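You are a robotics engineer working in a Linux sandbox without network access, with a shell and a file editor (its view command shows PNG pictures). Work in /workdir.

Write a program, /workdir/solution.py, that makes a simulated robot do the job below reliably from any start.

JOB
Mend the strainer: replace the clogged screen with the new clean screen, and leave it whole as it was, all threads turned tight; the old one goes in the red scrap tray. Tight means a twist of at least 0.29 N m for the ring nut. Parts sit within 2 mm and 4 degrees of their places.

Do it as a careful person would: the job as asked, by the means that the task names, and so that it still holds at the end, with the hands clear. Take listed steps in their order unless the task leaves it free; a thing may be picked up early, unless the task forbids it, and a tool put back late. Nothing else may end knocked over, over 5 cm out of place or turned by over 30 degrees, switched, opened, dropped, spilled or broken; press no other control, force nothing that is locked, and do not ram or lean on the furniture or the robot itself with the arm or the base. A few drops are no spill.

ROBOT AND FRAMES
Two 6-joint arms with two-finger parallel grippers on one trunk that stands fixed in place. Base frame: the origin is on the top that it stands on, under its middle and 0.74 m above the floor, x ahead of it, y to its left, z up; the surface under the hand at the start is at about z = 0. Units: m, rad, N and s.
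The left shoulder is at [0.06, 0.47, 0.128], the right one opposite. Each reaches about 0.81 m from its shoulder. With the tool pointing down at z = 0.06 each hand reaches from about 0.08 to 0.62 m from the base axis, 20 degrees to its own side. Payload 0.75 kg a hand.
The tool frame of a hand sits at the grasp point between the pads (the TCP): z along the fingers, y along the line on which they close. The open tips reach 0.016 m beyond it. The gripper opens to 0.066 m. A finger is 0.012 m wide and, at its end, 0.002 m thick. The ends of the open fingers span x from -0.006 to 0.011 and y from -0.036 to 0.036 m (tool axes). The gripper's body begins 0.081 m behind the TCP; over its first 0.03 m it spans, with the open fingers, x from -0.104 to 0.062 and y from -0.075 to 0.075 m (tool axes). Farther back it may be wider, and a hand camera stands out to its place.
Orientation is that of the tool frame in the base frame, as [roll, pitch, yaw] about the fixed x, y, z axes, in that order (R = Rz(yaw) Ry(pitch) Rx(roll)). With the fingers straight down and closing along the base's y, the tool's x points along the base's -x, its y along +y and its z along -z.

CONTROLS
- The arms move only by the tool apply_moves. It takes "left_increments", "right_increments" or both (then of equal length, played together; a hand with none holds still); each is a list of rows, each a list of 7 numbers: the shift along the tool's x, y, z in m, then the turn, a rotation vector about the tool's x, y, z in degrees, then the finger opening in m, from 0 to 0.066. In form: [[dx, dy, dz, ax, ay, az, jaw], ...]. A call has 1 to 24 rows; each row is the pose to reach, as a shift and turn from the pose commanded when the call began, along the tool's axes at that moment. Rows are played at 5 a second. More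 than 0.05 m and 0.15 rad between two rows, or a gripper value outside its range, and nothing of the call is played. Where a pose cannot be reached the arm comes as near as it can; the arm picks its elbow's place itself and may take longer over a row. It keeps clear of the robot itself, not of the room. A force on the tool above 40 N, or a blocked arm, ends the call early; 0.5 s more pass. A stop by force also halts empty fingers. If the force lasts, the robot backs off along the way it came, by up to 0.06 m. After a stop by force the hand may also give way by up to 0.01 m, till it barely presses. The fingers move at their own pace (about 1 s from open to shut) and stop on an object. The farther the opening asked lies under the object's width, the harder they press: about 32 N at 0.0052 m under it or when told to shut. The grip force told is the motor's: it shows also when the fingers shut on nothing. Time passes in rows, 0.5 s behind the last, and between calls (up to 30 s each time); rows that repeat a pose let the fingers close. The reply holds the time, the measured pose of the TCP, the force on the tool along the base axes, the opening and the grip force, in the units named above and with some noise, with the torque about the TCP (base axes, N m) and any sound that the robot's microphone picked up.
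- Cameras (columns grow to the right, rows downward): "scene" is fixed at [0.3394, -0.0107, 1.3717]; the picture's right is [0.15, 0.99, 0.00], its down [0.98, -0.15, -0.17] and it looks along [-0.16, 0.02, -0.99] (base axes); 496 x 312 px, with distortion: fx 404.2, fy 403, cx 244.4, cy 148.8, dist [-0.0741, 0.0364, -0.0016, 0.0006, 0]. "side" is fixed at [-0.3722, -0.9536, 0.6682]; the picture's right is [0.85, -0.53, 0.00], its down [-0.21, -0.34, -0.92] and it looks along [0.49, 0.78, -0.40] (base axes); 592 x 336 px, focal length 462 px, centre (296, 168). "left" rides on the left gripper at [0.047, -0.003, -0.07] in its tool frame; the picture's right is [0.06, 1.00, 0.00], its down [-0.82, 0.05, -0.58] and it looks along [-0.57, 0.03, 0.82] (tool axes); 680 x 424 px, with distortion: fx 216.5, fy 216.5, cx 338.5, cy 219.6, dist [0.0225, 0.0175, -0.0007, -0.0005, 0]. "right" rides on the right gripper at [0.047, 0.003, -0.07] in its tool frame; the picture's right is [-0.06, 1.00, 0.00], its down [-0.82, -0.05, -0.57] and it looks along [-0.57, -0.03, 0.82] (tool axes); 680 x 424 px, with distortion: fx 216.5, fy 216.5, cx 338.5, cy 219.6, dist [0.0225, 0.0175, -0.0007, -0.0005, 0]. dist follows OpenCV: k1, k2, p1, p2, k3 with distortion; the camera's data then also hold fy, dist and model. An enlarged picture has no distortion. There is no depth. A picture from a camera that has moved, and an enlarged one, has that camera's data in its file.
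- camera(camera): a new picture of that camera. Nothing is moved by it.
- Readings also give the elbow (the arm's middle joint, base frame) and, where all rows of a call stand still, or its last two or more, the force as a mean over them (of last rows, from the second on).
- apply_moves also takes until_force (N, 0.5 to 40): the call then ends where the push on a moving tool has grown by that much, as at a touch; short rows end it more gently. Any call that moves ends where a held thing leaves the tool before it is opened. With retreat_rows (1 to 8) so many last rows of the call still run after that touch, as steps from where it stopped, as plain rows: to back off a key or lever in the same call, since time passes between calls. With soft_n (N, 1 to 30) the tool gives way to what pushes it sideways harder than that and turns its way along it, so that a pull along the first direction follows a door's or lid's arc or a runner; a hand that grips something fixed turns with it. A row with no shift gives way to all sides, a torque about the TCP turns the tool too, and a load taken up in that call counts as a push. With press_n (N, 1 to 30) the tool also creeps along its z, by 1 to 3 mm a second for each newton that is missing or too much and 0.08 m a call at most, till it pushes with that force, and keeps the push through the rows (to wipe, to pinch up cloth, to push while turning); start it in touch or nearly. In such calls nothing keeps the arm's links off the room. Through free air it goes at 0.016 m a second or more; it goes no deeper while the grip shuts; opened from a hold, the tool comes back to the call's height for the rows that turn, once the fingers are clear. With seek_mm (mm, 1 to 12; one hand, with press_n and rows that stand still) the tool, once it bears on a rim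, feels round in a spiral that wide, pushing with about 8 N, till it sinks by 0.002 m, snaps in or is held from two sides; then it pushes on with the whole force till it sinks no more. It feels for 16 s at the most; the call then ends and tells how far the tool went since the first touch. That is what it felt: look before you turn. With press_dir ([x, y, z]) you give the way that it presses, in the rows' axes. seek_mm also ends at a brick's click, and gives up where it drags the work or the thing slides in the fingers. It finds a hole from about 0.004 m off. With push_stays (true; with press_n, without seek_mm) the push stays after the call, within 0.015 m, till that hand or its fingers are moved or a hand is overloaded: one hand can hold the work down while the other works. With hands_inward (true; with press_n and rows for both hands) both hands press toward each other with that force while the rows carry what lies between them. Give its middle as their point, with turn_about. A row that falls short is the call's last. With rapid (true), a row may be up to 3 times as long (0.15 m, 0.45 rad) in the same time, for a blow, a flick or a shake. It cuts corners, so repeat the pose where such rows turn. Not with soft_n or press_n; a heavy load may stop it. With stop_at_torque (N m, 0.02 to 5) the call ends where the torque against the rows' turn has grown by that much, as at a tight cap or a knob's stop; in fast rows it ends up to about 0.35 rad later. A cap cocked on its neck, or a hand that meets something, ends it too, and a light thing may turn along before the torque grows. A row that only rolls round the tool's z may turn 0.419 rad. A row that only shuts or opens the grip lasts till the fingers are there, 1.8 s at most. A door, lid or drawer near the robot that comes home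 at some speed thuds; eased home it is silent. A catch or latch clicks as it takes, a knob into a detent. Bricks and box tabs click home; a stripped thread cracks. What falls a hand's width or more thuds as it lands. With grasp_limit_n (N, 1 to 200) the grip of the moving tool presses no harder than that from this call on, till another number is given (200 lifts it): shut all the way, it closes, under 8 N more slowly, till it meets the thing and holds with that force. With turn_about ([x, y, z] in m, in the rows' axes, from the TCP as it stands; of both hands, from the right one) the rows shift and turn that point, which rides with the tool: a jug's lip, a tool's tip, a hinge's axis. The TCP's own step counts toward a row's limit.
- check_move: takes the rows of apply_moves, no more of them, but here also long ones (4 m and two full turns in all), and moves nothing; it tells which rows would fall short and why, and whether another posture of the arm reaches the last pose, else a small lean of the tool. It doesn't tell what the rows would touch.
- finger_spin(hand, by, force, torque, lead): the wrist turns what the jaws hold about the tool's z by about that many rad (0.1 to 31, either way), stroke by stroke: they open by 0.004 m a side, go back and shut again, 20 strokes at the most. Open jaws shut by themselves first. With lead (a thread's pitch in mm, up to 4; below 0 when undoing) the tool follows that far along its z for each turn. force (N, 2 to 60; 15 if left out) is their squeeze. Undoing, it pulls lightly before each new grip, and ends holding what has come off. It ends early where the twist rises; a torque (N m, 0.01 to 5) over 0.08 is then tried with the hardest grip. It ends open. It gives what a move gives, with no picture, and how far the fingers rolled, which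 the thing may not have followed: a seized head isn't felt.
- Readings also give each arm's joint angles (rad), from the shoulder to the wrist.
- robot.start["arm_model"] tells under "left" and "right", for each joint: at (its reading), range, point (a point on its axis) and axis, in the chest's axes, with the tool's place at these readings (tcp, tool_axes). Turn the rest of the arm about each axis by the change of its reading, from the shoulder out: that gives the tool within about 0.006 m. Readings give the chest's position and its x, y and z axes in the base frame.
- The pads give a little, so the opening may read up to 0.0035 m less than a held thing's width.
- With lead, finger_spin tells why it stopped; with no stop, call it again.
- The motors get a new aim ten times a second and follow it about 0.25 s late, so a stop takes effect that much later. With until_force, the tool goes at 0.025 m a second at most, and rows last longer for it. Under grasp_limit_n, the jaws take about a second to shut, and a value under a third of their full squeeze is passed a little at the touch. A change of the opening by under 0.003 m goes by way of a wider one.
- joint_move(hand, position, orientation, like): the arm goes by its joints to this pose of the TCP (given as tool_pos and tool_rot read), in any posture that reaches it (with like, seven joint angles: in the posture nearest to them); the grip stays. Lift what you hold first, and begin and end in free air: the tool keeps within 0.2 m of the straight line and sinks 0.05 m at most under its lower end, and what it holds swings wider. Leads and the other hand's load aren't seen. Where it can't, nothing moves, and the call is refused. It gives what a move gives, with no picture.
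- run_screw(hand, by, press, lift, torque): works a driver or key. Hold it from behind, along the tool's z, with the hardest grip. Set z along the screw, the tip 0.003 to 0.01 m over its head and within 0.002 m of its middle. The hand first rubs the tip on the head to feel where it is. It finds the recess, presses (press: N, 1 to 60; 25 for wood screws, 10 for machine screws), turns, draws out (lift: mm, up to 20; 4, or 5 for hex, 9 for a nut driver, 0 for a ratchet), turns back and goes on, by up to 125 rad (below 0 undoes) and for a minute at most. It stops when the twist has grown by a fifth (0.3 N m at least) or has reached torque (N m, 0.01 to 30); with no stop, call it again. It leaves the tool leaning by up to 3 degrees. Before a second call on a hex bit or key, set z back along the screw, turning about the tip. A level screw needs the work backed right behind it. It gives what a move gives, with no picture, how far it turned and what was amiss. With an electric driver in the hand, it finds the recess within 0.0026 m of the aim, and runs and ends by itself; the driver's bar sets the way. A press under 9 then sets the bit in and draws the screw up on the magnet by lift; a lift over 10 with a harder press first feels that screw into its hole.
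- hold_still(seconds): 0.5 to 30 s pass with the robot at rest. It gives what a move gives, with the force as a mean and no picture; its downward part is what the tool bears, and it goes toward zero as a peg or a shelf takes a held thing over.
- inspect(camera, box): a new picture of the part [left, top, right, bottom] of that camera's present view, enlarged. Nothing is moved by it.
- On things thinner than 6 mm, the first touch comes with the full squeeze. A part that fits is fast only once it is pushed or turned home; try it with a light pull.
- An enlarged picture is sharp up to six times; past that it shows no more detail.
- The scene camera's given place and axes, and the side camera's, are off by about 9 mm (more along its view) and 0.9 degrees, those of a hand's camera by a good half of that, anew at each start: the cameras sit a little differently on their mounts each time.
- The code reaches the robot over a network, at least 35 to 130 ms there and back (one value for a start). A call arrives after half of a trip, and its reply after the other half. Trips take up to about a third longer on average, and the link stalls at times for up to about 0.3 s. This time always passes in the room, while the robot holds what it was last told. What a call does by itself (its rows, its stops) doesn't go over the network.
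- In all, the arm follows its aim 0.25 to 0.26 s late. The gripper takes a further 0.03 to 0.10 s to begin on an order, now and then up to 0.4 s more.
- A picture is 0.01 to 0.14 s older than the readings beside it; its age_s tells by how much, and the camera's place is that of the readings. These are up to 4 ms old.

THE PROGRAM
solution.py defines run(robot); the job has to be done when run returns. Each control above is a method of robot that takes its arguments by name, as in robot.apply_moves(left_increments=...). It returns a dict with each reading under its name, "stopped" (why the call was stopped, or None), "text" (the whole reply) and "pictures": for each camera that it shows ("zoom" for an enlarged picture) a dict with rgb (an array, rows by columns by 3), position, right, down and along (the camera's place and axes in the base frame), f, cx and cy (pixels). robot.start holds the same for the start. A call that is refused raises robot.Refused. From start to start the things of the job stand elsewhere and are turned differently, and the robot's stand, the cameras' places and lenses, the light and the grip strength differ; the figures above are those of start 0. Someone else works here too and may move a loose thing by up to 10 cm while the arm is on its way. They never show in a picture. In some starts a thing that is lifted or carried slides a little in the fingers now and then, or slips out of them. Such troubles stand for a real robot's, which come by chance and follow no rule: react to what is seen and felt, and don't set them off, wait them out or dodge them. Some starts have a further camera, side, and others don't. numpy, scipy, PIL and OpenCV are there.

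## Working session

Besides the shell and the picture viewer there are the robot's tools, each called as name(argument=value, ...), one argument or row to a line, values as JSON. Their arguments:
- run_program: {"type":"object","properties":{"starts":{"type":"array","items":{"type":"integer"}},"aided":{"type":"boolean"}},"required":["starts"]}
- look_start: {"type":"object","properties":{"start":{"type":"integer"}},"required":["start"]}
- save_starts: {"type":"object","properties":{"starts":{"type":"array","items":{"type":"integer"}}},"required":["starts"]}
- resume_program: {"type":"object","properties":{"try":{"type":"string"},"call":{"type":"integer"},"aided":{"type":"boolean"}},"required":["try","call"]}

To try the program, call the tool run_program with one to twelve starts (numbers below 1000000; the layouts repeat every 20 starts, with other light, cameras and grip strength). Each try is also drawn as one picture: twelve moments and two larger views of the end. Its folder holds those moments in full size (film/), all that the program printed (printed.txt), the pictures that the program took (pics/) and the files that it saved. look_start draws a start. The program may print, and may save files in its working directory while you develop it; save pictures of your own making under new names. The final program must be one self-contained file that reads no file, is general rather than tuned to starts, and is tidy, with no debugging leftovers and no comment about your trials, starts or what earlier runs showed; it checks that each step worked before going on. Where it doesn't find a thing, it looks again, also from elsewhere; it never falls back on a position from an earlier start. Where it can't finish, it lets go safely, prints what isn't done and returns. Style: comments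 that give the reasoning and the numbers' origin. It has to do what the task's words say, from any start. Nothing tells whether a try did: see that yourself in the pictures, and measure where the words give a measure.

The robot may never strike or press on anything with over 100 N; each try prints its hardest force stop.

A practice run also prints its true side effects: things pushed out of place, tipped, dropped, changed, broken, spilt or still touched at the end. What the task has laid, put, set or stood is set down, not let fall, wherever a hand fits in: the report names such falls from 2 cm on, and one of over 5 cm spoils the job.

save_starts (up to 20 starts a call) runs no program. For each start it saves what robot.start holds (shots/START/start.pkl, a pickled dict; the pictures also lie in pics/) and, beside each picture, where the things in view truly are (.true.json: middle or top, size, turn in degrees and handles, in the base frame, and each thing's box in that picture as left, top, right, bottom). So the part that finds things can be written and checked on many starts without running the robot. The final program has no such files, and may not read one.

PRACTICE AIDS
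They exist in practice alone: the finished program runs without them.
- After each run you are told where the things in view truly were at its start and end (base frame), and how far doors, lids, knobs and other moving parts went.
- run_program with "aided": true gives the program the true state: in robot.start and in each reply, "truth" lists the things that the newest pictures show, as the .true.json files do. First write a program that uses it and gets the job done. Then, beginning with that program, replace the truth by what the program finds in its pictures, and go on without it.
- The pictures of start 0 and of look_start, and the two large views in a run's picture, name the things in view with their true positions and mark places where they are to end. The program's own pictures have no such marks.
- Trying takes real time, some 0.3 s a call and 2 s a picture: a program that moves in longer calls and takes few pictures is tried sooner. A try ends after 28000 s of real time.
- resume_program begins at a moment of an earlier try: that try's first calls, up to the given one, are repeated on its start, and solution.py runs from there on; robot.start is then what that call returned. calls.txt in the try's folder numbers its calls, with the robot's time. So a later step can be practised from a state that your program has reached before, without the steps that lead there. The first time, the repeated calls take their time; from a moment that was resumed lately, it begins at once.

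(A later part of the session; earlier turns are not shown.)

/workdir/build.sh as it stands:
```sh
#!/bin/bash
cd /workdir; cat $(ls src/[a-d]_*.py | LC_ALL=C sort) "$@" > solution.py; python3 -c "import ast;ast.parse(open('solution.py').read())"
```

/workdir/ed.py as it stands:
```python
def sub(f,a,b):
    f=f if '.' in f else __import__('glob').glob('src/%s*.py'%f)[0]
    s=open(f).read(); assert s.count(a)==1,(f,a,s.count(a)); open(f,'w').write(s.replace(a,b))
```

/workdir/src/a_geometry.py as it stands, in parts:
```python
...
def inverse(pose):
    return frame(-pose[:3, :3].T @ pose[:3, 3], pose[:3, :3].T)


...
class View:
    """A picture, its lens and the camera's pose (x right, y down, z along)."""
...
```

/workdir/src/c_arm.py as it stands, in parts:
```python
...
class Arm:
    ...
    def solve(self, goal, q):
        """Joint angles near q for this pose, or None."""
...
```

```bash
cd /workdir && cat src/d_a_place.py src/d_b_carry.py
```

```text
# ---------------------------------------------------------------- the workplace

# Heights of the parts' middles over the bench, as measured on the strainer. The loose nut rests on
# the top of its thread.
SCREEN_SEATED, NUT_TIGHT, NUT_LOOSE = 66 * MM, 46 * MM, 55 * MM


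class Workplace:
    """The two arms and what they know of the bench: finding things and getting about."""

    def __init__(self, robot):
        self.robot = robot
        self.arms = [Arm(robot, side) for side in ("left", "right")]
        self.room = Room()
        self.scene = View(robot.start["pictures"]["scene"])
        self.scene.bench_colour = bench_colour(self.scene)
        self.scene_shift = np.eye(4)    # what brings the scene camera into line with the hands' cameras
        self.plate = None
        self.turner = None              # the arm nearer the strainer, which works the nut
        self.places = {}                # where each loose thing was last seen

    def on_head(self, z):
        return raised(self.plate, z)

    def at_strainer(self, pose):
        return apart(pose, self.plate) < 0.015

    def names_at_strainer(self):
        return [STRAINER] + [thing.name for thing, pose in self.places.items() if self.at_strainer(pose)]

    def by_strainer(self, place, beside=0.02, beyond=0.042):
        """Whether place is this near the plate (80 x 136 mm); by default, so that a thing may lean on it or a barb."""
        return np.all(abs(apply(inverse(self.plate), [*place[:2], 0])[:2]) < [0.04 + beside, 0.068 + beyond])

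    def remember(self, thing, pose):
        self.places[thing] = pose
        self.room.note_thing(thing, pose)

    def forget(self, thing):
        self.places.pop(thing, None)
        self.room.posts.pop(thing.name, None)

    def nearest_arm(self, place):
        return min((arm for arm in self.arms if arm.load is None), key=lambda arm: norm(arm.shoulder[:2] - place))

    # -- the first look round

    def survey(self):
        """Find the strainer, calibrate both arms on its screws and map the bench."""
        shots = []
        for arm in self.arms:
            shots.append((arm, arm.q, arm.lens.picture))
            arm.move(arm.rest)      # back toward the shoulder, away from whatever stands ahead
            view = arm.picture()
            arm.bench_colour = bench_colour(view)
            shots.append((arm, arm.q, view.picture))
            self.calibrate_mount(arm)
        from_scene = self.sight_from(self.scene_picture, COVER, NUT_TIGHT - COVER.half)
        self.find_strainer(from_scene)
        for arm in sorted(self.arms, key=lambda arm: arm is not self.turner):
            shots += self.calibrate(arm)
            arm.go(arm.sweep(arm.q, arm.posture(arm.lookout(self.plate[:2, 3], 0.25, 0.0))))
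            arm.go(arm.sweep(arm.q, arm.posture(arm.rest)))
        if from_scene is not None and apart(from_scene, self.plate) < 0.06:
            self.scene_shift = frame([*(self.plate - from_scene)[:2, 3], 0])
        for arm, q, picture in shots:
            self.room.carve(View(picture, arm.pose_at(q) @ arm.mount, arm.bench_colour))
        self.room.note(STRAINER, self.plate,
                       [([0, 0, 0], 0.03, 0.047)] + [([0, y, 0], 0.04, 0.036) for y in (-0.045, 0, 0.045)])
        self.remember(COVER, self.on_head(NUT_TIGHT))
        self.remember(CLOGGED, self.on_head(SCREEN_SEATED))
        self.locate(TRAY)
        self.locate(CLEAN)

    @staticmethod
    def calibrate_mount(arm):
        """The fingers show only against a light background, so turn the hand until they have one."""
        for yaw in (0, -50, 50, -100, 100):
            if yaw:
                arm.move(spun(arm.rest, np.sign(arm.shoulder[1]) * yaw * DEG))
            if arm.calibrate_mount():
                return
        raise Failed(f"the {arm.side} camera does not show its fingers clearly")

    def find_strainer(self, nut):
        """Find the blue nut, unless its pose is given, and confirm it by the plate's screws."""
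        cameras = self.cameras()
        while self.plate is None:
            if nut is not None:
                place = nut[:2, 3]
                arm = self.nearest_arm(place)
                for back, yaw in ((0.02, 0), (0.05, 40), (0.0, -40)):
                    arm.go(arm.sweep(arm.q, arm.posture(arm.lookout(place - [back, 0], 0.29, yaw * DEG))))
                    seen = arm.find_plate(place, around(upright(place, 0), (0.09, 0.09), (0, 0.04)))
                    if seen is not None:
                        self.plate, self.turner = upright(seen[:2, 3], 0, np.arctan2(seen[1, 0], seen[0, 0])), arm
                        return
            picture = next(cameras, None)
            if picture is None:
                raise Failed("the strainer is nowhere to be seen")
            nut = self.sight_from(picture, COVER, NUT_TIGHT - COVER.half)

    def calibrate(self, arm):
        """Fit the arm to sightings of the plate in several postures. Gives whole pictures taken there."""
        shots, side = [], np.sign(arm.shoulder[1])
        # Shift from the plate (m), height (m) and the camera's heading from the arm's own (degrees).
        for x, y, z, yaw in ((-0.02, 0, 0.25, 70), (-0.03, 0.07, 0.21, 10), (-0.01, -0.03, 0.2, -70),
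                             (0, 0.01, 0.16, 0), (-0.02, 0.03, 0.17, 90), (0, 0, 0.17, -90), (0, 0.04, 0.18, 40)):
            if len(arm.sightings) == 4:
                break
            place = self.plate[:2, 3]
            pose = arm.lookout(place + [x, side * y], z, arm.bearing(place) + side * yaw * DEG)
            arm.go(arm.sweep(arm.q, arm.posture(pose)))
            shots.append((arm, arm.q, arm.picture().picture))
            half = 0.072 if arm.sightings else 0.095
            seen = arm.find_plate(place, around(self.plate, (half - 0.025, half), (0, 0.04)))
            if seen is not None:
                if seen[:3, 0] @ self.plate[:3, 0] < 0:     # the plate looks the same turned about
                    seen = seen @ upright([0, 0], 0, np.pi)
                arm.sightings.append((arm.q, inverse(seen) @ arm.pose))
                self.plate = arm.calibrate(self.plate, plate_is_known=arm is not self.turner)
        if len(arm.sightings) < 2:
            raise Failed(f"the {arm.side} camera does not show the strainer's screws")
        return shots

    # -- finding things

    def scene_picture(self, points=None):
        if points is None:
            picture = self.robot.camera(camera="scene")["pictures"]["scene"]
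        else:
            picture = enlarged(self.robot, "scene", self.scene.posed(self.scene_shift @ self.scene.pose), points)
        return View(picture, self.scene_shift @ View(picture).pose, self.scene.bench_colour)

    def cameras(self, moving=True):
        """Ways to take a picture: as things stand, with the hands out of the way, then from new places."""
        pictures = [self.scene_picture] + [arm.picture for arm in self.arms]
        yield from pictures
        if not moving:
            return
        free = [arm for arm in self.arms if arm.load is None]
        for arm in free:
            self.withdraw(arm)
        yield from pictures
        for x, y, yaw in ((0.16, 0.1, 0), (0.1, 0.1, -120), (0.3, 0.2, -30), (0.25, 0.35, 40), (0.0, 0.22, -120)):
            for arm in free:
                side = np.sign(arm.shoulder[1])
                self.travel(arm, arm.lookout(np.array([x, side * y]), 0.3, side * yaw * DEG))
                yield arm.picture
                self.withdraw(arm)
            yield self.scene_picture

    def sight_from(self, picture, thing, floor=0.0, closely=False):
        """The thing's pose if this camera shows it. With closely, a hand goes to look where it is by the strainer."""
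        places = [place for place in candidates(picture(), thing) if not self.room.is_built_up(place)]
        for place in places[:4]:
            if closely and self.by_strainer(place):
                pose = self.look_closely(thing, place)
            else:
                half = thing.radius + 0.04
                pose = recognise(picture(around(upright(place, 0), (half, half), (0, 0.06))), thing, place, floor)
            if pose is not None and not self.room.is_built_up(pose[:2, 3]):
                return pose
        return None

    def look_closely(self, thing, place):
        """The pose of a thing that may have fallen onto the strainer, at any height and slant."""
        view = self.overlook(place).sight(self.plate, around(upright(place, 0), (0.06, 0.06), (0, 0.1)))
        pose = track(view, thing, self.on_head(NUT_LOOSE if thing is COVER else SCREEN_SEATED), STAYING, 8 * MM)
        if pose is None:
            pose = self.on_bench(view, thing, place)
        return recognise(view, thing, place, 0.02, leaning=True) if pose is None else pose

    def on_bench(self, view, thing, place):
        """The pose of the thing if it rests on the bench near place, which it cannot where the plate is."""
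        pose = recognise(view, thing, place)
        return None if pose is None or self.by_strainer(pose[:3, 3], 0.008, 0.008) else pose

    def locate(self, thing):
        """Where the thing was last seen; if that no longer holds, it is searched for."""
        cameras = self.cameras()
        while thing not in self.places:
            picture = next(cameras, None)
            if picture is None:
                raise Failed(f"the {thing.name} is nowhere to be seen")
            pose = self.sight_from(picture, thing, closely=thing is not TRAY)
            if pose is not None:
                self.remember(thing, pose)
        return self.places[thing]

    def glance(self, thing):
        """Note it if a camera shows, as things stand, that someone has moved the thing."""
        for picture in self.cameras(moving=False):
            pose = self.sight_from(picture, thing)
            if pose is not None:
                if thing not in self.places or apart(pose, self.places[thing]) > 0.02:
                    self.remember(thing, pose)
                return

    def examine(self, arm, thing, pose):
        """The thing's pose from close by, given roughly where it is; None if it is not there."""
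        half = max(thing.radius, thing.half) + (0.008 if self.at_strainer(pose) else 0.025)
        box = around(frame(pose[:3, 3]), (half, half), (-thing.half, thing.half + 0.005))
        view = arm.sight(self.plate, box) if self.by_strainer(pose[:3, 3]) else arm.picture(box)
        seen = track(view, thing, pose, STAYING, 12 * MM)
        return self.on_bench(view, thing, pose[:2, 3]) if seen is None else seen

    def measure(self, thing):
        """Go and examine the thing with a free hand; if it is not there, search for it."""
        for _ in range(2):
            pose = self.locate(thing)
            seen = self.examine(self.overlook(pose[:2, 3]), thing, pose)
            if seen is not None:
                self.remember(thing, seen)
                break
            self.forget(thing)
        return self.locate(thing)

    # -- getting about

    def travel(self, arm, goal):
        """Go to goal by the lowest way that keeps clear, if need be by way of the resting place."""
        for other in self.arms:
            if other is not arm and other.load is None and goal is not arm.rest:
                self.withdraw(other)
        slim = finger_points(arm.jaw if arm.load is None else arm.load.width)
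        if arm.load is not None:
            slim = np.vstack([slim, apply(arm.held, arm.load.points[::10])])
        ways = []
        for z in (0.0, 0.1, 0.12, 0.14, 0.165, 0.2, 0.24):
            over = arm.posture(arm.overhead(goal, z))
            for detour in ([], [arm.posture(at_height(arm.rest, max(z, 0.15)))]) if over is not None else ():
                try:
                    path = arm.line(arm.q, arm.overhead(arm.pose, z))
                    for q in detour + [over]:
                        path += arm.sweep(path[-1], q)
                    path += arm.line(over, goal)
                except Mishap:
                    continue
                crowding = self.room.crowding([arm.pose_at(q) for q in path], slim, floor=0.0)
                ways.append((crowding.max(1).sum() + z + 0.3 * len(detour), path))
            if ways and min(cost for cost, _ in ways) < z + 0.02:
                break
        if not ways:
            raise Mishap(f"the {arm.side} arm finds no way to {goal[:3, 3].round(3)}")
        arm.go(min(ways, key=lambda way: way[0])[1])

    def withdraw(self, arm):
        if apart(arm.pose, arm.rest) > 0.03:
            self.travel(arm, arm.rest)

    def overlook(self, place):
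        """Bring the nearer hand over place, clear of the whole strainer's height. Gives that arm."""
        arm = self.nearest_arm(place)
        poses = [arm.lookout(place, 0.15, arm.bearing(place) + yaw * DEG) for yaw in (0, -40, 40, -80, 80)]
        self.travel(arm, poses[self.room.crowding(poses, finger_points(OPEN)).sum(0).argmin()])
        return arm


# ---------------------------------------------------------------- picking and placing

HOVER = 0.06                    # over a grip: the fingertips clear the thing's top by 2 cm
SPINS = np.arange(0, 360, 15) * DEG
# A hand tipped this far costs as much as one of its corners touching the map: tipping is mostly for reach.
DEAR_PITCH = 12 * DEG
# The nut sinks onto the bowl's flange when the bowl is lifted: from the head, and from the bench.
SINK_ON_HEAD, SINK_ON_BENCH = NUT_LOOSE - NUT_TIGHT, 5 * MM


def grip_pose(thing, pose, yaw, pitch):
    """The tool's pose on the thing. On one that lies, the fingers close across it, nearest to yaw."""
    axis = pose[:3, 2] * np.copysign(1, pose[2, 2])
    point = pose[:3, 3] + thing.grip * axis[2] * axis
    if lean(pose) > 20 * DEG:
        yaw += wrapped(2 * (np.arctan2(axis[1], axis[0]) - yaw)) / 2
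        point[2] += 5 * MM      # the tipped fingers' corners reach 19 mm under the TCP, the screen only 16
    return downward(point, point[2], yaw, pitch)


def in_fingers(tool, pose):
    """A round thing's pose in the tool's frame: its z toward the hand, its y squared by the closing jaws."""
    held = inverse(tool) @ pose
    axis = held[:3, 2] * np.copysign(1, -held[2, 2])
    return tipped(frame(held[:3, 3] * [1, 0, 1]), np.arctan2(axis[0], axis[2]))


def holds(goals, held):
    """The tool poses that put a round thing, held like this, at one of the goals."""
    return [spun(goal, spin) @ inverse(held) for goal in goals for spin in SPINS]


class Carrier(Workplace):
    """Takes things up and sets them down, by sight."""

    def hung(self, thing, pose):
        """The pose that the thing's coloured part takes when the gripped part is lifted from there."""
        if thing is not COVER:
            return pose
        return raised(pose, -(SINK_ON_HEAD if self.at_strainer(pose) else SINK_ON_BENCH))

    def best_pose(self, arm, tools, thing, pose, hover=HOVER):
        """The cost and the best of these tool poses for work on the thing at pose, reached also from above."""
        tools = [tool for tool in tools if tool[2, 2] < -0.45]
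        without = [thing.name] + self.names_at_strainer() * bool(self.at_strainer(pose))
        costs = self.room.crowding(tools, finger_points(OPEN), without).sum(0) if tools else np.zeros(0)
        # The arm gives way most easily across its own plane, and a held part pivots most easily
        # along the tool's x: with the two together, the arm yields before the part does.
        costs += [0.15 * abs(tool[:2, 0] @ heading(arm.bearing(tool[:3, 3]))) + (lean(tool) / DEAR_PITCH) ** 2
                  for tool in tools]
        for k in np.argsort(costs):
            if all(arm.posture(raised(tools[k], up)) is not None for up in (hover, 0)):
                return costs[k], tools[k]
        return np.inf, None

    def plan_grip(self, thing, pose, goals):
        """The arm, yaw and pitch to take the thing from pose such that it can also be brought to a goal."""
        best = (np.inf,)
        for pitch in np.array([0, 10, 20, 30, -30, 40, -40, 50, -50]) * DEG:
            if (pitch / DEAR_PITCH) ** 2 > best[0] or (pitch < 0 and thing is COVER and lean(pose) < 20 * DEG):
                continue        # tipped back, the camera would look down the bowl, which hides the nut
            for arm in self.arms:
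                grips = [grip_pose(thing, pose, yaw, pitch) for yaw in SPINS]
                cost, grip = self.best_pose(arm, grips, thing, pose)
                if grip is not None:
                    cost += self.best_pose(arm, holds(goals, in_fingers(grip, pose)), thing, goals[0])[0]
                    cost += 0.1 * (arm is not self.turner)
                    if cost < best[0]:
                        best = (cost, arm, np.arctan2(-grip[0, 1], grip[1, 1]), pitch)
        if best[0] == np.inf:
            raise Failed(f"no arm can bring the {thing.name} where it belongs")
        return best[1:]

    def pick(self, thing, goals):
        """Close a hand on the thing, looking again at each stage of the approach. Gives that arm."""
        pose = self.locate(thing)
        arm, yaw, pitch = self.plan_grip(thing, self.hung(thing, pose), goals)
        self.travel(arm, raised(grip_pose(thing, self.hung(thing, pose), yaw, pitch), HOVER))
        for height, leeway in ((0.025, 0.025), (0.0, 0.008), (0.0, 0.008)):
            seen = self.examine(arm, thing, pose)
            if seen is None:
                self.forget(thing)
                raise Mishap(f"the {thing.name} is no longer where it was")
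            self.remember(thing, seen)
            if apart(seen, pose) > leeway or abs(seen[:3, 2] @ pose[:3, 2]) < np.cos(20 * DEG):
                raise Mishap(f"the {thing.name} has moved")
            pose = seen
            grip = grip_pose(thing, self.hung(thing, pose), yaw, pitch)
            if apart(grip, arm.pose) > 5 * MM:
                arm.move(at_height(grip, arm.pose[2, 3]))
            arm.settle(raised(grip, height), within=(1.5 if height else 0.8) * MM)
        arm.set_jaw(0.0)
        self.forget(thing)
        if abs(arm.width - thing.width) > 4 * MM:
            raise Mishap(f"the fingers did not close on the {thing.name}")
        arm.load = thing
        arm.gripped = arm.held = in_fingers(arm.pose, self.hung(thing, pose))
        return arm

    def lift(self, arm, height):
        arm.move(raised(arm.pose, height), pace=7 * MM)
        self.check_hold(arm)

    def check_hold(self, arm, sighting=False):
        """Measure how the load sits in the fingers; with sighting, also where the hand is over the plate."""
        thing = arm.load
        if abs(arm.width - thing.width) > 5 * MM:
            raise Mishap(f"the {thing.name} has slipped in the fingers")
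        box = around(arm.pose @ arm.held, (thing.radius + 0.01,) * 2, (-thing.half - 0.012, thing.half + 0.006))
        view = arm.sight(self.plate, box) if sighting else arm.picture(box)
        for spread in (IN_HAND, PIVOTED):
            held = track(view.posed(arm.mount), thing, arm.gripped, spread, 15 * MM, pivot=np.eye(4))
            if held is not None and apart(held, arm.gripped) < 3 * MM and held[:3, 2] @ arm.gripped[:3, 2] > 0.998:
                break
        if held is None:
            raise Mishap(f"the {thing.name} has shifted too far in the fingers")
        arm.held = held

    def hover(self, arm, goals, height):
        """Bring the load to this height over a goal. Gives that goal, turned as suits the arm."""
        _, tool = self.best_pose(arm, holds(goals, arm.held), arm.load, goals[0], height)
        if tool is None:
            raise Mishap(f"the {arm.side} arm cannot put the {arm.load.name} down as it is held")
        self.travel(arm, raised(tool, height))
        return tool @ arm.held

    def align(self, arm, goal):
        """Bring the load, wherever it has slid to in the fingers, to goal: within 1 mm over the strainer."""
        precise = self.at_strainer(goal)
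        within = (1 if precise else 3) * MM
        for _ in range(5):
            arm.settle(goal @ inverse(arm.held), 0.6 * within, lever=0.035)
            self.check_hold(arm, sighting=precise)
            miss = difference(goal, arm.pose @ arm.held)
            if norm(miss[:2]) < within and abs(miss[2]) < 3 * within and norm(miss[3:5]) < 2.5 * DEG:
                return

    @staticmethod
    def lower(arm, goal):
        """Go down in 4 mm steps until the hand stays behind. Gives how far above goal the load came to rest.

        The soft arm then presses with a few newtons, too little for the force reading to tell.
        """
        tool = goal @ inverse(arm.held)
        arm.relax()
        for height in np.arange(-6 * MM, arm.pose[2, 3] - tool[2, 3] - 2 * MM, 4 * MM)[::-1]:
            arm.move(raised(tool, height), pace=2 * MM, blind=True)
            if arm.pose[2, 3] - arm.aimed[2, 3] > 3.5 * MM:
                break
        short = arm.pose[2, 3] - tool[2, 3]
        arm.relax()
        return short

    def let_go(self, arm):
        """Open by 8 mm a side, which stays clear of the tray's walls, and rise off the thing."""
        thing, pose = arm.load, arm.pose @ arm.held
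        arm.load = None
        arm.set_jaw(thing.width + 16 * MM)
        self.remember(thing, raised(pose, pose[2, 3] - self.hung(thing, pose)[2, 3]))
        arm.move(raised(arm.pose, HOVER), pace=8 * MM)
        arm.set_jaw(OPEN)

    def parking(self, arm, thing):
        """The poses in which the thing may rest on a bare spot near the strainer, on this arm's side."""
        x, y = np.meshgrid(np.arange(-0.2, 0.21, 0.01), np.arange(-0.3, 0.31, 0.01))
        spots = self.plate[:3, 3] + np.stack([x, y, 0 * x + 0.01], -1).reshape(-1, 3)
        reach = norm(spots[:, :2] - arm.shoulder[:2])
        room = np.minimum(self.room.map_gaps(spots), self.room.known_gaps(spots))
        score = (np.minimum(room, 0.09) - 0.1 * norm(spots - self.plate[:3, 3])
                 - 0.1 * abs(reach - 0.3) - (reach < 0.22) - (reach > 0.5))
        return [self.hung(thing, pose) for pose in thing.rests(spots[score.argmax()])]

    def recover(self):
        """Set down what a hand still holds, and get the hands off everything."""
        for arm in self.arms:
            arm.read(self.robot.hold_still(seconds=0.5))
            arm.relax()
            if arm.load is not None and arm.width < 8 * MM:
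                arm.load = None
            if arm.load is None and arm.jaw < OPEN:
                arm.set_jaw(OPEN, grasp_limit_n=200)
            if arm.pose[2, 3] < 0.13:
                arm.move(at_height(arm.pose, 0.15 if arm.load is COVER else 0.13), pace=8 * MM)
            if arm.load is not None:
                self.lower(arm, self.hover(arm, self.parking(arm, arm.load), 0.035))
                self.let_go(arm)
```

```bash
cd /workdir && cat src/d_c_job.py; cat dev.py; cat sm.py t8.py tv.py
```

```text
# ---------------------------------------------------------------- the job

LEAD = 3 * MM                   # the thread's pitch
THREAD_TURNS = 3.4              # the nut comes free after 3 to 3.4 turns
STROKE = 150 * DEG
NUT_GRIP = 10 * MM              # over the nut's middle: the fingertips end 3 mm above its lower edge
# Torque readings (N m). They hold up to 0.15 of the wrist's own friction, so TIGHT leaves well over
# the 0.29 asked for; the fingers slip on the nut at about 0.9. A free nut runs at under 0.1.
TIGHT, ENOUGH, JAMMED = 0.6, 0.48, 0.35
TRAY_FLOOR = 4 * MM
MISHAPS = 15                    # how many are put right before the job is given up


class Job(Carrier):

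    def __init__(self, robot):
        super().__init__(robot)
        self.turns_on = THREAD_TURNS    # how far the nut has to be undone to come free
        self.scrapped = self.seated = self.tight = False

    # -- the nut

    def stroke_range(self):
        """The headings between which the hand turns on the nut with most room around it."""
        yaws = self.turner.bearing(self.plate[:3, 3]) + np.arange(-135, 136, 15) * DEG
        poses = [self.at_nut(NUT_TIGHT, yaw) for yaw in yaws]
        costs = self.room.crowding(poses, finger_points(OPEN), self.names_at_strainer()).sum(0)
        costs += 0.01 * abs(yaws - yaws.mean())
        low = yaws[np.convolve(costs, np.ones(round(STROKE / (15 * DEG)) + 1), "valid").argmin()]
        return low, low + STROKE

    def at_nut(self, z, yaw):
        return downward(self.plate[:2, 3], z + NUT_GRIP, yaw)

    def nut_height(self, z):
        """The height of the nut's middle, expected at z; the picture tells it to about 1.5 mm."""
        seen = self.examine(self.turner, COVER, self.on_head(z))
        if seen is None or apart(seen, self.plate) > 3 * MM or seen[2, 3] > NUT_LOOSE + 5 * MM:
            self.forget(COVER)
            raise Mishap("the ring nut does not sit squarely on the strainer")
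        z = np.clip(seen[2, 3], NUT_TIGHT, NUT_LOOSE)
        self.remember(COVER, self.on_head(z))
        return z

    def reach_nut(self, yaw):
        """Come down over the bowl; the open fingers have only 3.5 mm to spare beside the nut. Gives its height."""
        arm, z = self.turner, np.clip(self.locate(COVER)[2, 3], NUT_TIGHT, NUT_LOOSE)
        self.travel(arm, raised(self.at_nut(z, yaw), 0.08))
        for height in (0.08, 0.03):
            arm.settle(raised(self.at_nut(z, yaw), height), 1 * MM)
            z = self.nut_height(z)
        arm.settle(raised(self.at_nut(z, yaw), 0.03))
        arm.settle(self.at_nut(z, yaw), pace=6 * MM)
        return z

    def grip_nut(self, z, yaw):
        arm = self.turner
        arm.settle(self.at_nut(z, yaw), 1 * MM)
        arm.set_jaw(0.0)
        if abs(arm.width - 58 * MM) > 3 * MM:
            raise Mishap("the fingers did not close on the ring nut")

    def release_nut(self):
        self.turner.relax()
        self.turner.set_jaw(OPEN)

    def roll(self, angle, rise, pace=0.125, **options):
        """Turn the gripped nut about the vertical; above 0 undoes. Gives the angle turned and why it stopped."""
        arm = self.turner
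        before = arm.pose
        stop = arm.play(arm.line(arm.aim, raised(spun(arm.aimed, angle), rise), turn_pace=pace), blind=True, **options)
        turned = difference(arm.pose, before)[5]
        self.turns_on -= turned / (2 * np.pi)
        return turned, stop

    def wind_up(self, limit):
        """Tighten a degree at a time, which adds about 0.05 N m, up to limit. Gives the most that was felt."""
        arm, most = self.turner, 0.0
        for _ in range(20):
            self.roll(-1 * DEG, 0.0)
            arm.read(self.robot.hold_still(seconds=0.6))
            most = max(most, arm.reply[arm.side + "_wrist_torque"][2])
            if most >= limit:
                break
        return most

    def unscrew(self):
        low, _ = self.stroke_range()
        z = self.reach_nut(low)
        while self.turns_on > 0:
            self.grip_nut(z, low)
            rise = min(LEAD * STROKE / (2 * np.pi), NUT_LOOSE - z)
            _, stop = self.roll(STROKE, rise)
            self.release_nut()
            if stop:
                raise Mishap(f"undoing the ring nut was stopped: {stop}")
            z = self.nut_height(z + rise)
        self.turner.move(raised(self.turner.pose, 0.07), pace=0.012)

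    # -- the steps

    def take_cover_off(self):
        if self.turns_on > 0:
            self.unscrew()
        self.glance(TRAY)
        if not self.scrapped:
            self.glance(CLEAN)
        goals = self.parking(self.turner, COVER)
        arm = self.pick(COVER, goals)
        # A light pull: of 8 mm commanded, a free bowl rises by 4 mm or more, one on the thread by under 1.5.
        before = arm.pose
        arm.move(raised(arm.aimed, 8 * MM), pace=2 * MM, blind=True)
        if arm.pose[2, 3] - before[2, 3] < 2.5 * MM:
            arm.relax()
            self.let_go(arm)
            self.turns_on = 0.8
            raise Mishap("the ring nut is still on its thread")
        self.lift(arm, 0.065)
        goal = self.hover(arm, goals, 0.025)
        self.align(arm, raised(goal, 0.015))
        self.lower(arm, goal)
        self.let_go(arm)

    def scrap_clogged(self):
        arm = self.pick(CLOGGED, CLOGGED.rests(self.measure(TRAY)[:3, 3], TRAY_FLOOR))
        self.lift(arm, 0.035)
        for _ in range(3):
            tray = self.locate(TRAY)
            goal = self.hover(arm, CLOGGED.rests(tray[:3, 3], TRAY_FLOOR), 0.06)
            self.check_hold(arm)
            view = arm.picture(around(tray, (0.1, 0.09), (0, 0.02)))
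            # The hand hides too much of the tray to measure it anew, but a shift of 15 mm shows.
            if overlap(view, TRAY, tray, [silhouette(view, apply(arm.pose @ arm.held, CLOGGED.points))]) > 0.75:
                break
            self.forget(TRAY)
        else:
            raise Mishap("the scrap tray does not show under the hand")
        self.align(arm, raised(goal, 0.045))
        self.align(arm, raised(goal, 0.012))
        self.lower(arm, goal)
        self.let_go(arm)
        self.check_scrap()

    def check_scrap(self):
        self.scrapped = False
        x, y, z = (inverse(self.measure(TRAY)) @ self.measure(CLOGGED))[:3, 3]
        # Within the walls (120 x 100 mm inside), and no higher than when it stands on the floor.
        if abs(x) > 0.055 or abs(y) > 0.045 or z > 0.022:
            raise Mishap("the clogged screen is not in the tray")
        self.scrapped = True

    def is_seated(self, pose):
        """A screen that has missed the spigot stands 8 mm high or leans."""
        return (pose is not None and apart(pose, self.plate) < 2 * MM and lean(pose) < 3.5 * DEG
                and abs(pose[2, 3] - SCREEN_SEATED) < 3 * MM)

    def check_clean(self, arm, least):
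        """Look through the bowl for the clean screen's yellow top ring, at least this strong."""
        ring = apply(self.on_head(SCREEN_SEATED), prism(14.5, 28, 28))
        view = arm.picture(around(self.plate, (0.03, 0.03), (0.06, 0.1)))
        if np.median(sample(yellow(view), view.project(ring))) < least:
            self.seated = False
            self.forget(CLEAN)
            raise Mishap("the clean screen does not show through the bowl")

    def bring_over_head(self, arm, z, height):
        """Align the load this high over its place on the head, where its middle is at z. Gives that place."""
        goal = self.hover(arm, [self.on_head(z)], height)
        self.align(arm, raised(goal, height))
        return goal

    def set_on_head(self, arm, goal, height):
        """Align the load once more at this height, lower it to goal and let go.

        The bowl goes in only within 2 mm, else it stays 5.5 mm high on the rim: then feel around.
        """
        shifts = [np.r_[2 * MM * heading(angle * DEG), 0, 0, 0, 0] for angle in (0, 120, 240, 60, 180, 300)]
        for shift in [np.zeros(6)] * 2 + shifts:
            place = nudged(goal, shift)
            self.align(arm, raised(place, height))
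            if self.lower(arm, place) < 4 * MM:
                self.let_go(arm)
                return
            arm.move(raised(place, height) @ inverse(arm.held), pace=4 * MM)
        raise Mishap(f"the {arm.load.name} does not go all the way down")

    def seat_clean(self):
        goal = self.on_head(SCREEN_SEATED)
        if CLEAN not in self.places or not self.at_strainer(self.places[CLEAN]):
            self.glance(CLEAN)
        if self.is_seated(self.locate(CLEAN)):
            arm = self.overlook(self.plate[:2, 3])
        else:
            arm = self.pick(CLEAN, [goal])
            self.lift(arm, 0.03)
            self.set_on_head(arm, self.bring_over_head(arm, SCREEN_SEATED, 0.03), 0.014)
        self.forget(CLEAN)
        seen = self.examine(arm, CLEAN, goal)
        if seen is not None:
            self.remember(CLEAN, seen)
        if not self.is_seated(seen):
            raise Mishap("the clean screen is not seated")
        self.seated = True

    def put_cover_on(self):
        arm = self.pick(COVER, [self.on_head(NUT_TIGHT)])
        self.lift(arm, 0.03)
        goal = self.bring_over_head(arm, NUT_TIGHT, 0.074)     # 18 mm over the screen
        self.check_clean(arm, 0.1)
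        self.set_on_head(arm, goal, 0.014)                      # 5 mm over the thread
        self.turns_on = 0.0
        self.check_clean(arm, 0.4)

    def screw_on(self):
        _, high = self.stroke_range()
        z = self.reach_nut(high)
        for _ in range(16):
            self.grip_nut(z, high)
            # Slowly where the thread may catch or bottom, as the stop comes 0.3 s late. The hand sinks
            # a little faster than the thread, which keeps the nut pressed onto it.
            pace = 0.125 if NUT_TIGHT + 2.5 * MM < z < NUT_LOOSE - 2 * MM else 0.06
            turned, stop = self.roll(-STROKE, -2 * MM, pace, stop_at_torque=0.2)
            z += LEAD * turned / (2 * np.pi)
            torque = self.wind_up(TIGHT if z < NUT_TIGHT + 3 * MM else JAMMED) if stop else 0.0
            self.release_nut()
            z = self.nut_height(z)
            if z < NUT_TIGHT + 3 * MM:
                if torque >= ENOUGH:
                    self.tight = True
                    return
            elif torque >= JAMMED or self.turns_on > 1.5 + (NUT_LOOSE - z) / LEAD:
                break
        self.turns_on = min(self.turns_on, 0.4 + (NUT_LOOSE - z) / LEAD)
        self.seated = False
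        raise Mishap("the ring nut does not run down its thread")

    def clear_away(self):
        self.recover()
        self.check_scrap()

    def next_step(self):
        """What is to be done next, going by what has been seen; a mishap may so lead back a step."""
        if self.tight:
            return self.clear_away if self.scrapped else self.scrap_clogged
        if self.at_strainer(self.locate(COVER)):
            return self.screw_on if self.seated else self.take_cover_off
        if not self.scrapped:
            return self.scrap_clogged
        return self.put_cover_on if self.seated else self.seat_clean

    def mend(self):
        self.survey()
        for mishaps in range(MISHAPS + 1):
            try:
                if mishaps:
                    self.recover()
                while (step := self.next_step()) != self.clear_away:
                    step()
                return self.clear_away()
            except Mishap as mishap:
                print(f"Trying again: {mishap}.")
                if self.turns_on <= 0:
                    self.seated = False     # whatever went wrong may have knocked the screen
        raise Failed("too many mishaps")

    def left_to_do(self):
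        steps = {"the clogged screen is not in the tray": self.scrapped,
                 "the clean screen is not known to be seated": self.seated,
                 "the ring nut has not been tightened on it": self.tight}
        return [text for text, done in steps.items() if not done]


def run(robot):
    job = Job(robot)
    try:
        job.mend()
        print("Done: the clean screen is in, the nut is tight and the clogged screen is in the tray.")
    except (Failed, robot.Refused) as failure:
        print(f"Stopped, as {failure}. Not done: {'; '.join(job.left_to_do()) or 'the last check'}.")
    for _ in range(3):
        try:
            job.recover()
            for arm in job.arms:
                job.withdraw(arm)
            return
        except (Failed, robot.Refused) as failure:
            print(f"The hands are not yet clear: {failure}.")


import pickle,time,inspect as _insp
np.set_printoptions(precision=1,suppress=True,linewidth=200)
STATE=dict(truth={},t=0,n=0);OUT=open('trace.txt','w')
def note(*a):
    OUT.write(' '.join(['%.0f #%d'%(STATE['t'],STATE['n'])]+[str(x) for x in a])+'\n'); OUT.flush()
_print=print
def print(*a,**k):
    note('PRINT',*a); STATE['p']=STATE.get('p',0)+1
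    if STATE['p']<5 or not a[0].startswith('Try'): _print(*a,**k)
KNOWN=('time','left','right','chest','stopped','text','pictures','truth')
class Spy:
    def __init__(s,r): s.r=r; s.start=r.start; s.Refused=r.Refused; s.see(r.start)
    def see(s,rep):
        STATE['t']=rep.get('time',STATE['t'])
        if rep.get('truth'): STATE['truth']={t['name']:t for t in rep['truth']}
        if rep.get('stopped'): note('STOP',rep['stopped'])
        extra={k:v for k,v in rep.items() if not k.startswith(KNOWN) and k not in('arm_model','taken','stops so far') and ' times;' not in k}
        if extra: note('EXTRA',str(extra)[:300])
    def __getattr__(s,n):
        f=getattr(s.r,n)
        def g(**k):
            rep=f(**k); STATE['n']+=1; s.see(rep); return rep
        return g
TN={'clean screen':'clean screen','clogged screen':'clogged screen','bowl with its nut':'ring nut','scrap tray':'scrap tray'}
def tru(thing):
    t=STATE['truth'].get(TN[thing.name]); return '' if t is None else ('true',np.array(t['centre'])*1000,t.get('tilt'))
def store(tag,view,**k):
    ok,png=cv2.imencode('.png',view.rgb); pic={a:b for a,b in view.picture.items() if a!='rgb'}
    e=dict(tag=tag,png=png,picture=pic,pose=view.pose,white=view.bench_colour,fingers=view.fingers,truth=STATE['truth'],n=STATE['n'],plate=STATE.get('job') and STATE['job'].plate,**k)
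    with open('log.pkl','ab') as f: pickle.dump(e,f)
    STATE['k']=STATE.get('k',-1)+1; return STATE['k']
_track,_recognise,_refine,_search,_cand,_fit=track,recognise,refine_plate,search_plate,candidates,fit_outline
def fit_outline(*a):
    r=_fit(*a); STATE['b']=r[1]; return r
def track(view,thing,pose,spread,reach,pivot=None):
    STATE['b']=9; p=_track(view,thing,pose,spread,reach,pivot); b=STATE['b']
    if _insp.currentframe().f_back.f_code.co_name!='recognise':
        k=store('track',view,thing=thing.name,points=thing.points,pivot=pivot,start=pose,spread=spread,reach=reach,result=p,badness=b)
        note('[%d]'%k,'track' if pivot is None else 'hold',thing.name[:7],*(('NONE',) if p is None else ('d',difference(p,pose)[:3]*1000,difference(p,pose)[3:]/DEG,'at',p[:3,3]*1000)),'bad %.2f'%b,*tru(thing))
    return p
def recognise(view,thing,near,floor=0.0,leaning=False):
    STATE['b']=9; p=_recognise(view,thing,near,floor,leaning); k=store('recognise',view,floor=floor,leaning=leaning,thing=thing.name,near=near,result=p)
    note('[%d] recog'%k,thing.name[:7],*(('NONE',) if p is None else (p[:3,3]*1000,round(float(lean(p)/DEG)))),'bad %.2f'%STATE['b'],*tru(thing)); return p
def refine_plate(view,plate,spread,reach=3*MM):
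    p,n=_refine(view,plate,spread,reach)
    if _insp.currentframe().f_back.f_code.co_name=='sight': note('   sight',n,difference(p,plate)[:3]*1000,difference(p,plate)[3:]/DEG,'[%d]'%store('search',view,place=plate[:2,3],result=plate) if n<3 else '')
    return p,n
_overlap=overlap
def overlap(view,thing,pose,hidden):
    r=_overlap(view,thing,pose,hidden); k=store('track',view,thing=thing.name,points=thing.points,pivot=None,start=pose,spread=STAYING,reach=.01,result=None); note('[%d] overlap %.2f'%(k,r),pose[:3,3]*1000,*tru(thing)); return r
def search_plate(view,place):
    p=_search(view,place); k=store('search',view,place=place,result=p); note('[%d] search'%k,place*1000,'NONE' if p is None else p[:3,3]*1000); return p
def candidates(view,thing):
    c=_cand(view,thing); k=store('cand',view,thing=thing.name,result=c); note('[%d] cand'%k,thing.name[:7],(np.array(c[:3])*1000).round().tolist(),*tru(thing)); return c
def _wrap(cls,name,after=None):
    f=getattr(cls,name); static=isinstance(_insp.getattr_static(cls,name),staticmethod)
    def g(self,*a,**k):
        if cls is Job: STATE['job']=self
        if after is None: note('==',name)
        r=f(*a,**k) if static else f(self,*a,**k)
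        if after: after(self,r,*a)
        return r
    setattr(cls,name,g)
def pose_s(p): return '%s yaw %.0f pitch %.0f'%(p[:3,3]*1000,np.arctan2(p[0,1],p[1,1])/-DEG,lean(p)/DEG)
for n in('survey','take_cover_off','scrap_clogged','seat_clean','put_cover_on','screw_on','unscrew','recover','clear_away'):
    if hasattr(Job,n): _wrap(Job,n)
_wrap(Job,'travel',lambda j,r,arm,g:note('travel',arm.side,pose_s(g),'miss',difference(g,arm.pose)[:3]*1000))
_wrap(Job,'stroke_range',lambda j,r:note('range',np.array(r)/DEG))
_wrap(Job,'lower',lambda j,r,arm,g:note('lower short %.1f'%(r*1000),'miss',difference(g,arm.pose@arm.held)[:2]*1000))
_wrap(Job,'wind_up',lambda j,r,l:note('wind_up',l,r,'turns %.2f'%j.turns_on))
_wrap(Job,'calibrate',lambda j,r,arm:note('calib',arm.side,len(arm.sightings),arm.calibration[:6]/DEG,arm.calibration[6:]*1000,j.plate[:3,3]*1000,'mount',difference(arm.mount,arm.told_mount)[:3]*1000))
_wrap(Arm,'set_jaw',lambda a,r,w:note('jaw',a.side,pose_s(a.pose),'w %.1f'%(a.width*1000),a.reply[a.side+'_grip_force']))
_wrap(Arm,'settle',lambda a,r,g,*x:note('   settle',difference(g,a.pose)[:3]*1000))
_wrap(Job,'check_clean',lambda j,r,arm,l:0)
_med=np.median
def sample_spy(f):
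    def g(image,pixels):
        r=f(image,pixels)
        if _insp.currentframe().f_back.f_code.co_name=='check_clean': note('ring',np.percentile(r,[10,50,90])*100)
        return r
    return g
sample=sample_spy(sample)
_mv=Arm.move
def mv(a,g,pace=.025,blind=False):
    _mv(a,g,pace,blind)
    if blind: note('      lag %.1f z %.1f'%((a.pose[2,3]-a.aimed[2,3])*1000,a.pose[2,3]*1000),a.reply[a.side+'_wrist_force'])
Arm.move=mv
_play=Arm.play; PL=[]
def play(a,path,blind=False,band=FRICTION_BAND,**o):
    q0,aim0=a.q,a.aim; r=_play(a,path,blind,band,**o) if band is not FRICTION_BAND else _play(a,path,blind,**o)
    PL.append(dict(side=a.side,q0=q0,aim0=aim0,path=np.array(path),q=a.q,aim=a.aim,blind=blind,band=band,stop=r,load=a.load and a.load.name,jaw=a.jaw,n=STATE['n'])); return r
Arm.play=play
_run=run
def run(robot):
    t=time.process_time()
    try: _run(Spy(robot))
    finally:
        j=STATE.get('job'); note('cpu',time.process_time()-t)
        pickle.dump(PL,open('play.pkl','wb'))
        if j: pickle.dump(dict(solid=np.packbits(j.room.solid),posts=j.room.posts),open('room.pkl','wb'))
"""sm.py runs... : one block per run with anomalies"""
import sys,glob,re,numpy as np
def nums(s): return [float(x) for x in re.findall(r'-?\d+\.?\d*',s)]
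for a in sys.argv[1:]:
  for d in sorted(glob.glob('runs/%s*'%a)):
    L=open(d+'/trace.txt').read().split('\n'); out=[]
    bad=[(float(re.search(r'bad ([\d.]+)',l)[1]),l) for l in L if ' bad ' in l and 'NONE' not in l]
    sights=[int(l.split('sight')[1].split()[0]) for l in L if '  sight' in l]
    shorts=[l.split('short ')[1].split()[0] for l in L if 'lower short' in l]
    wind=[l.split('wind_up ')[1] for l in L if 'wind_up' in l]
    cal=[l.split('calib ')[1].split()[1] for l in L if 'calib ' in l]
    grips=[nums(l.split(' w ')[1])[1] for l in L if ' jaw ' in l]
    none=[re.search(r'\[(\d+)\] (\w+) ?(\w*)',l).groups() for l in L if 'NONE' in l]
    hold=[nums(l.split(' d ')[1])[:6] for l in L if ' hold ' in l and ' d ' in l]
    miss=[np.abs(nums(l.split('miss')[1])).max() for l in L if ' travel ' in l]
    print('%s t=%s cal=%s grip=%.0f sights<3:%d/%d short=%s wind=%s travelmiss=%.0f'%(d[5:],L[-2].split()[0],''.join(cal),max(grips or [0]),sum(s<3 for s in sights),len(sights),' '.join(shorts),wind,max(miss or [0])))
    print('   holdmax',np.abs(hold).max(0).round(1).tolist() if hold else None,'bad>.3:',[re.search(r'\[(\d+)\] (\w+) (\w+)',l).expand(r'\1:\3')+'=%.2f'%b for b,l in bad if b>.3][:8],'NONE:',[':'.join(n) for n in none][:12])
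    print('   ring',[l.split('ring ')[1] for l in L if ' ring [' in l])
    for l in L:
        if ('PRINT' in l and 'Done' not in l) or 'EXTRA' in l or ('STOP' in l and 'torque grew' not in l): out.append(l[:170])
    for l in out[:4]: print('   ',l)
import glob,re,numpy as np,sys
def nums(s): return [float(x) for x in re.findall(r'-?\d+\.?\d*',s)]
for d in sorted(sum([glob.glob('runs/%s*'%a) for a in sys.argv[1:]],[])):
    try: L=open(d+'/trace.txt').read().split('\n')
    except: continue
    head=None;out=[];H=[]
    for l in L:
        if 'track bowl' in l and head is None and 'true' in l: head=np.array(nums(l.split('true')[1])[:2])
        if ' travel ' in l: yaw=np.radians(nums(l.split('yaw')[1])[0]); side=l.split('travel ')[1][0]; H=[]
        if ' hold ' in l and ' d ' in l and 'true' in l:
            n=nums(l.split(' d ')[1]); t=nums(l.split('true')[1]); x=-np.array([np.cos(yaw),np.sin(yaw)]); y=np.array([-np.sin(yaw),np.cos(yaw)]); e=np.array(t[:2])-head
            H.append((l.split(' hold ')[1][:5],n[0],n[1],n[2],n[4],e@x,e@y,t[3],np.linalg.norm(e)))
        if 'lower short' in l and H and H[-1][-1]<8:
            h=H[-1]; out.append('%s %s d(%.1f,%.1f,%.1f) tilt%.1f true(%.1f,%.1f) t%d short %s'%(side,*h[:8],l.split('short ')[1].split()[0]))
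    for o in out: print(d[5:].replace('start',''),o)
"""tv.py run... : when things that should stay moved (truth)"""
import lv,sys
for r in sys.argv[1:]:
    last={}
    for i,e in enumerate(lv.load(r)):
        for n,t in e['truth'].items():
            if n in('ring nut','strainer bowl','clean screen','clogged screen','red scrap tray'): continue
            c=[round(x*1000) for x in t['centre']]
            if n in last and max(abs(a-b) for a,b in zip(c,last[n][0]))>1: print(r,'log',last[n][1],'-',i,'call',last[n][2],'-',e['n'],n,last[n][0],c)
            last[n]=(c,i,e['n'])
```

```bash
cd /workdir && python3 - <<'E'
from ed import sub
sub('c_arm','''        self.refine_joints(View(picture).pose @ inverse(self.told_mount))
''','')
sub('c_arm','''        self.q = np.array(reply[self.side + "_joint angles"])[self.used]
        self.refine_joints(told)

    def refine_joints(self, told):
        """The tool's pose is told more finely than the joint angles, which come in whole milliradians."""
        q = self.solve(told, self.q)
        if q is not None:
            self.q = q
''','''        # The tool's pose is told more finely than the joint angles, which come in whole milliradians.
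        rounded = np.array(reply[self.side + "_joint angles"])[self.used]
        fine = self.solve(told, rounded)
        self.q = rounded if fine is None else fine
''')
E
./build.sh dev.py; grep -n "told_mount" src/*.py
```

```text
src/c_arm.py:43:        self.told_mount = inverse(self.forward(self.q)[0]) @ self.lens.pose
src/c_arm.py:44:        self.mount = self.told_mount
src/c_arm.py:167:        mount = fit_mount(view.posed(self.told_mount), self.jaw)
```

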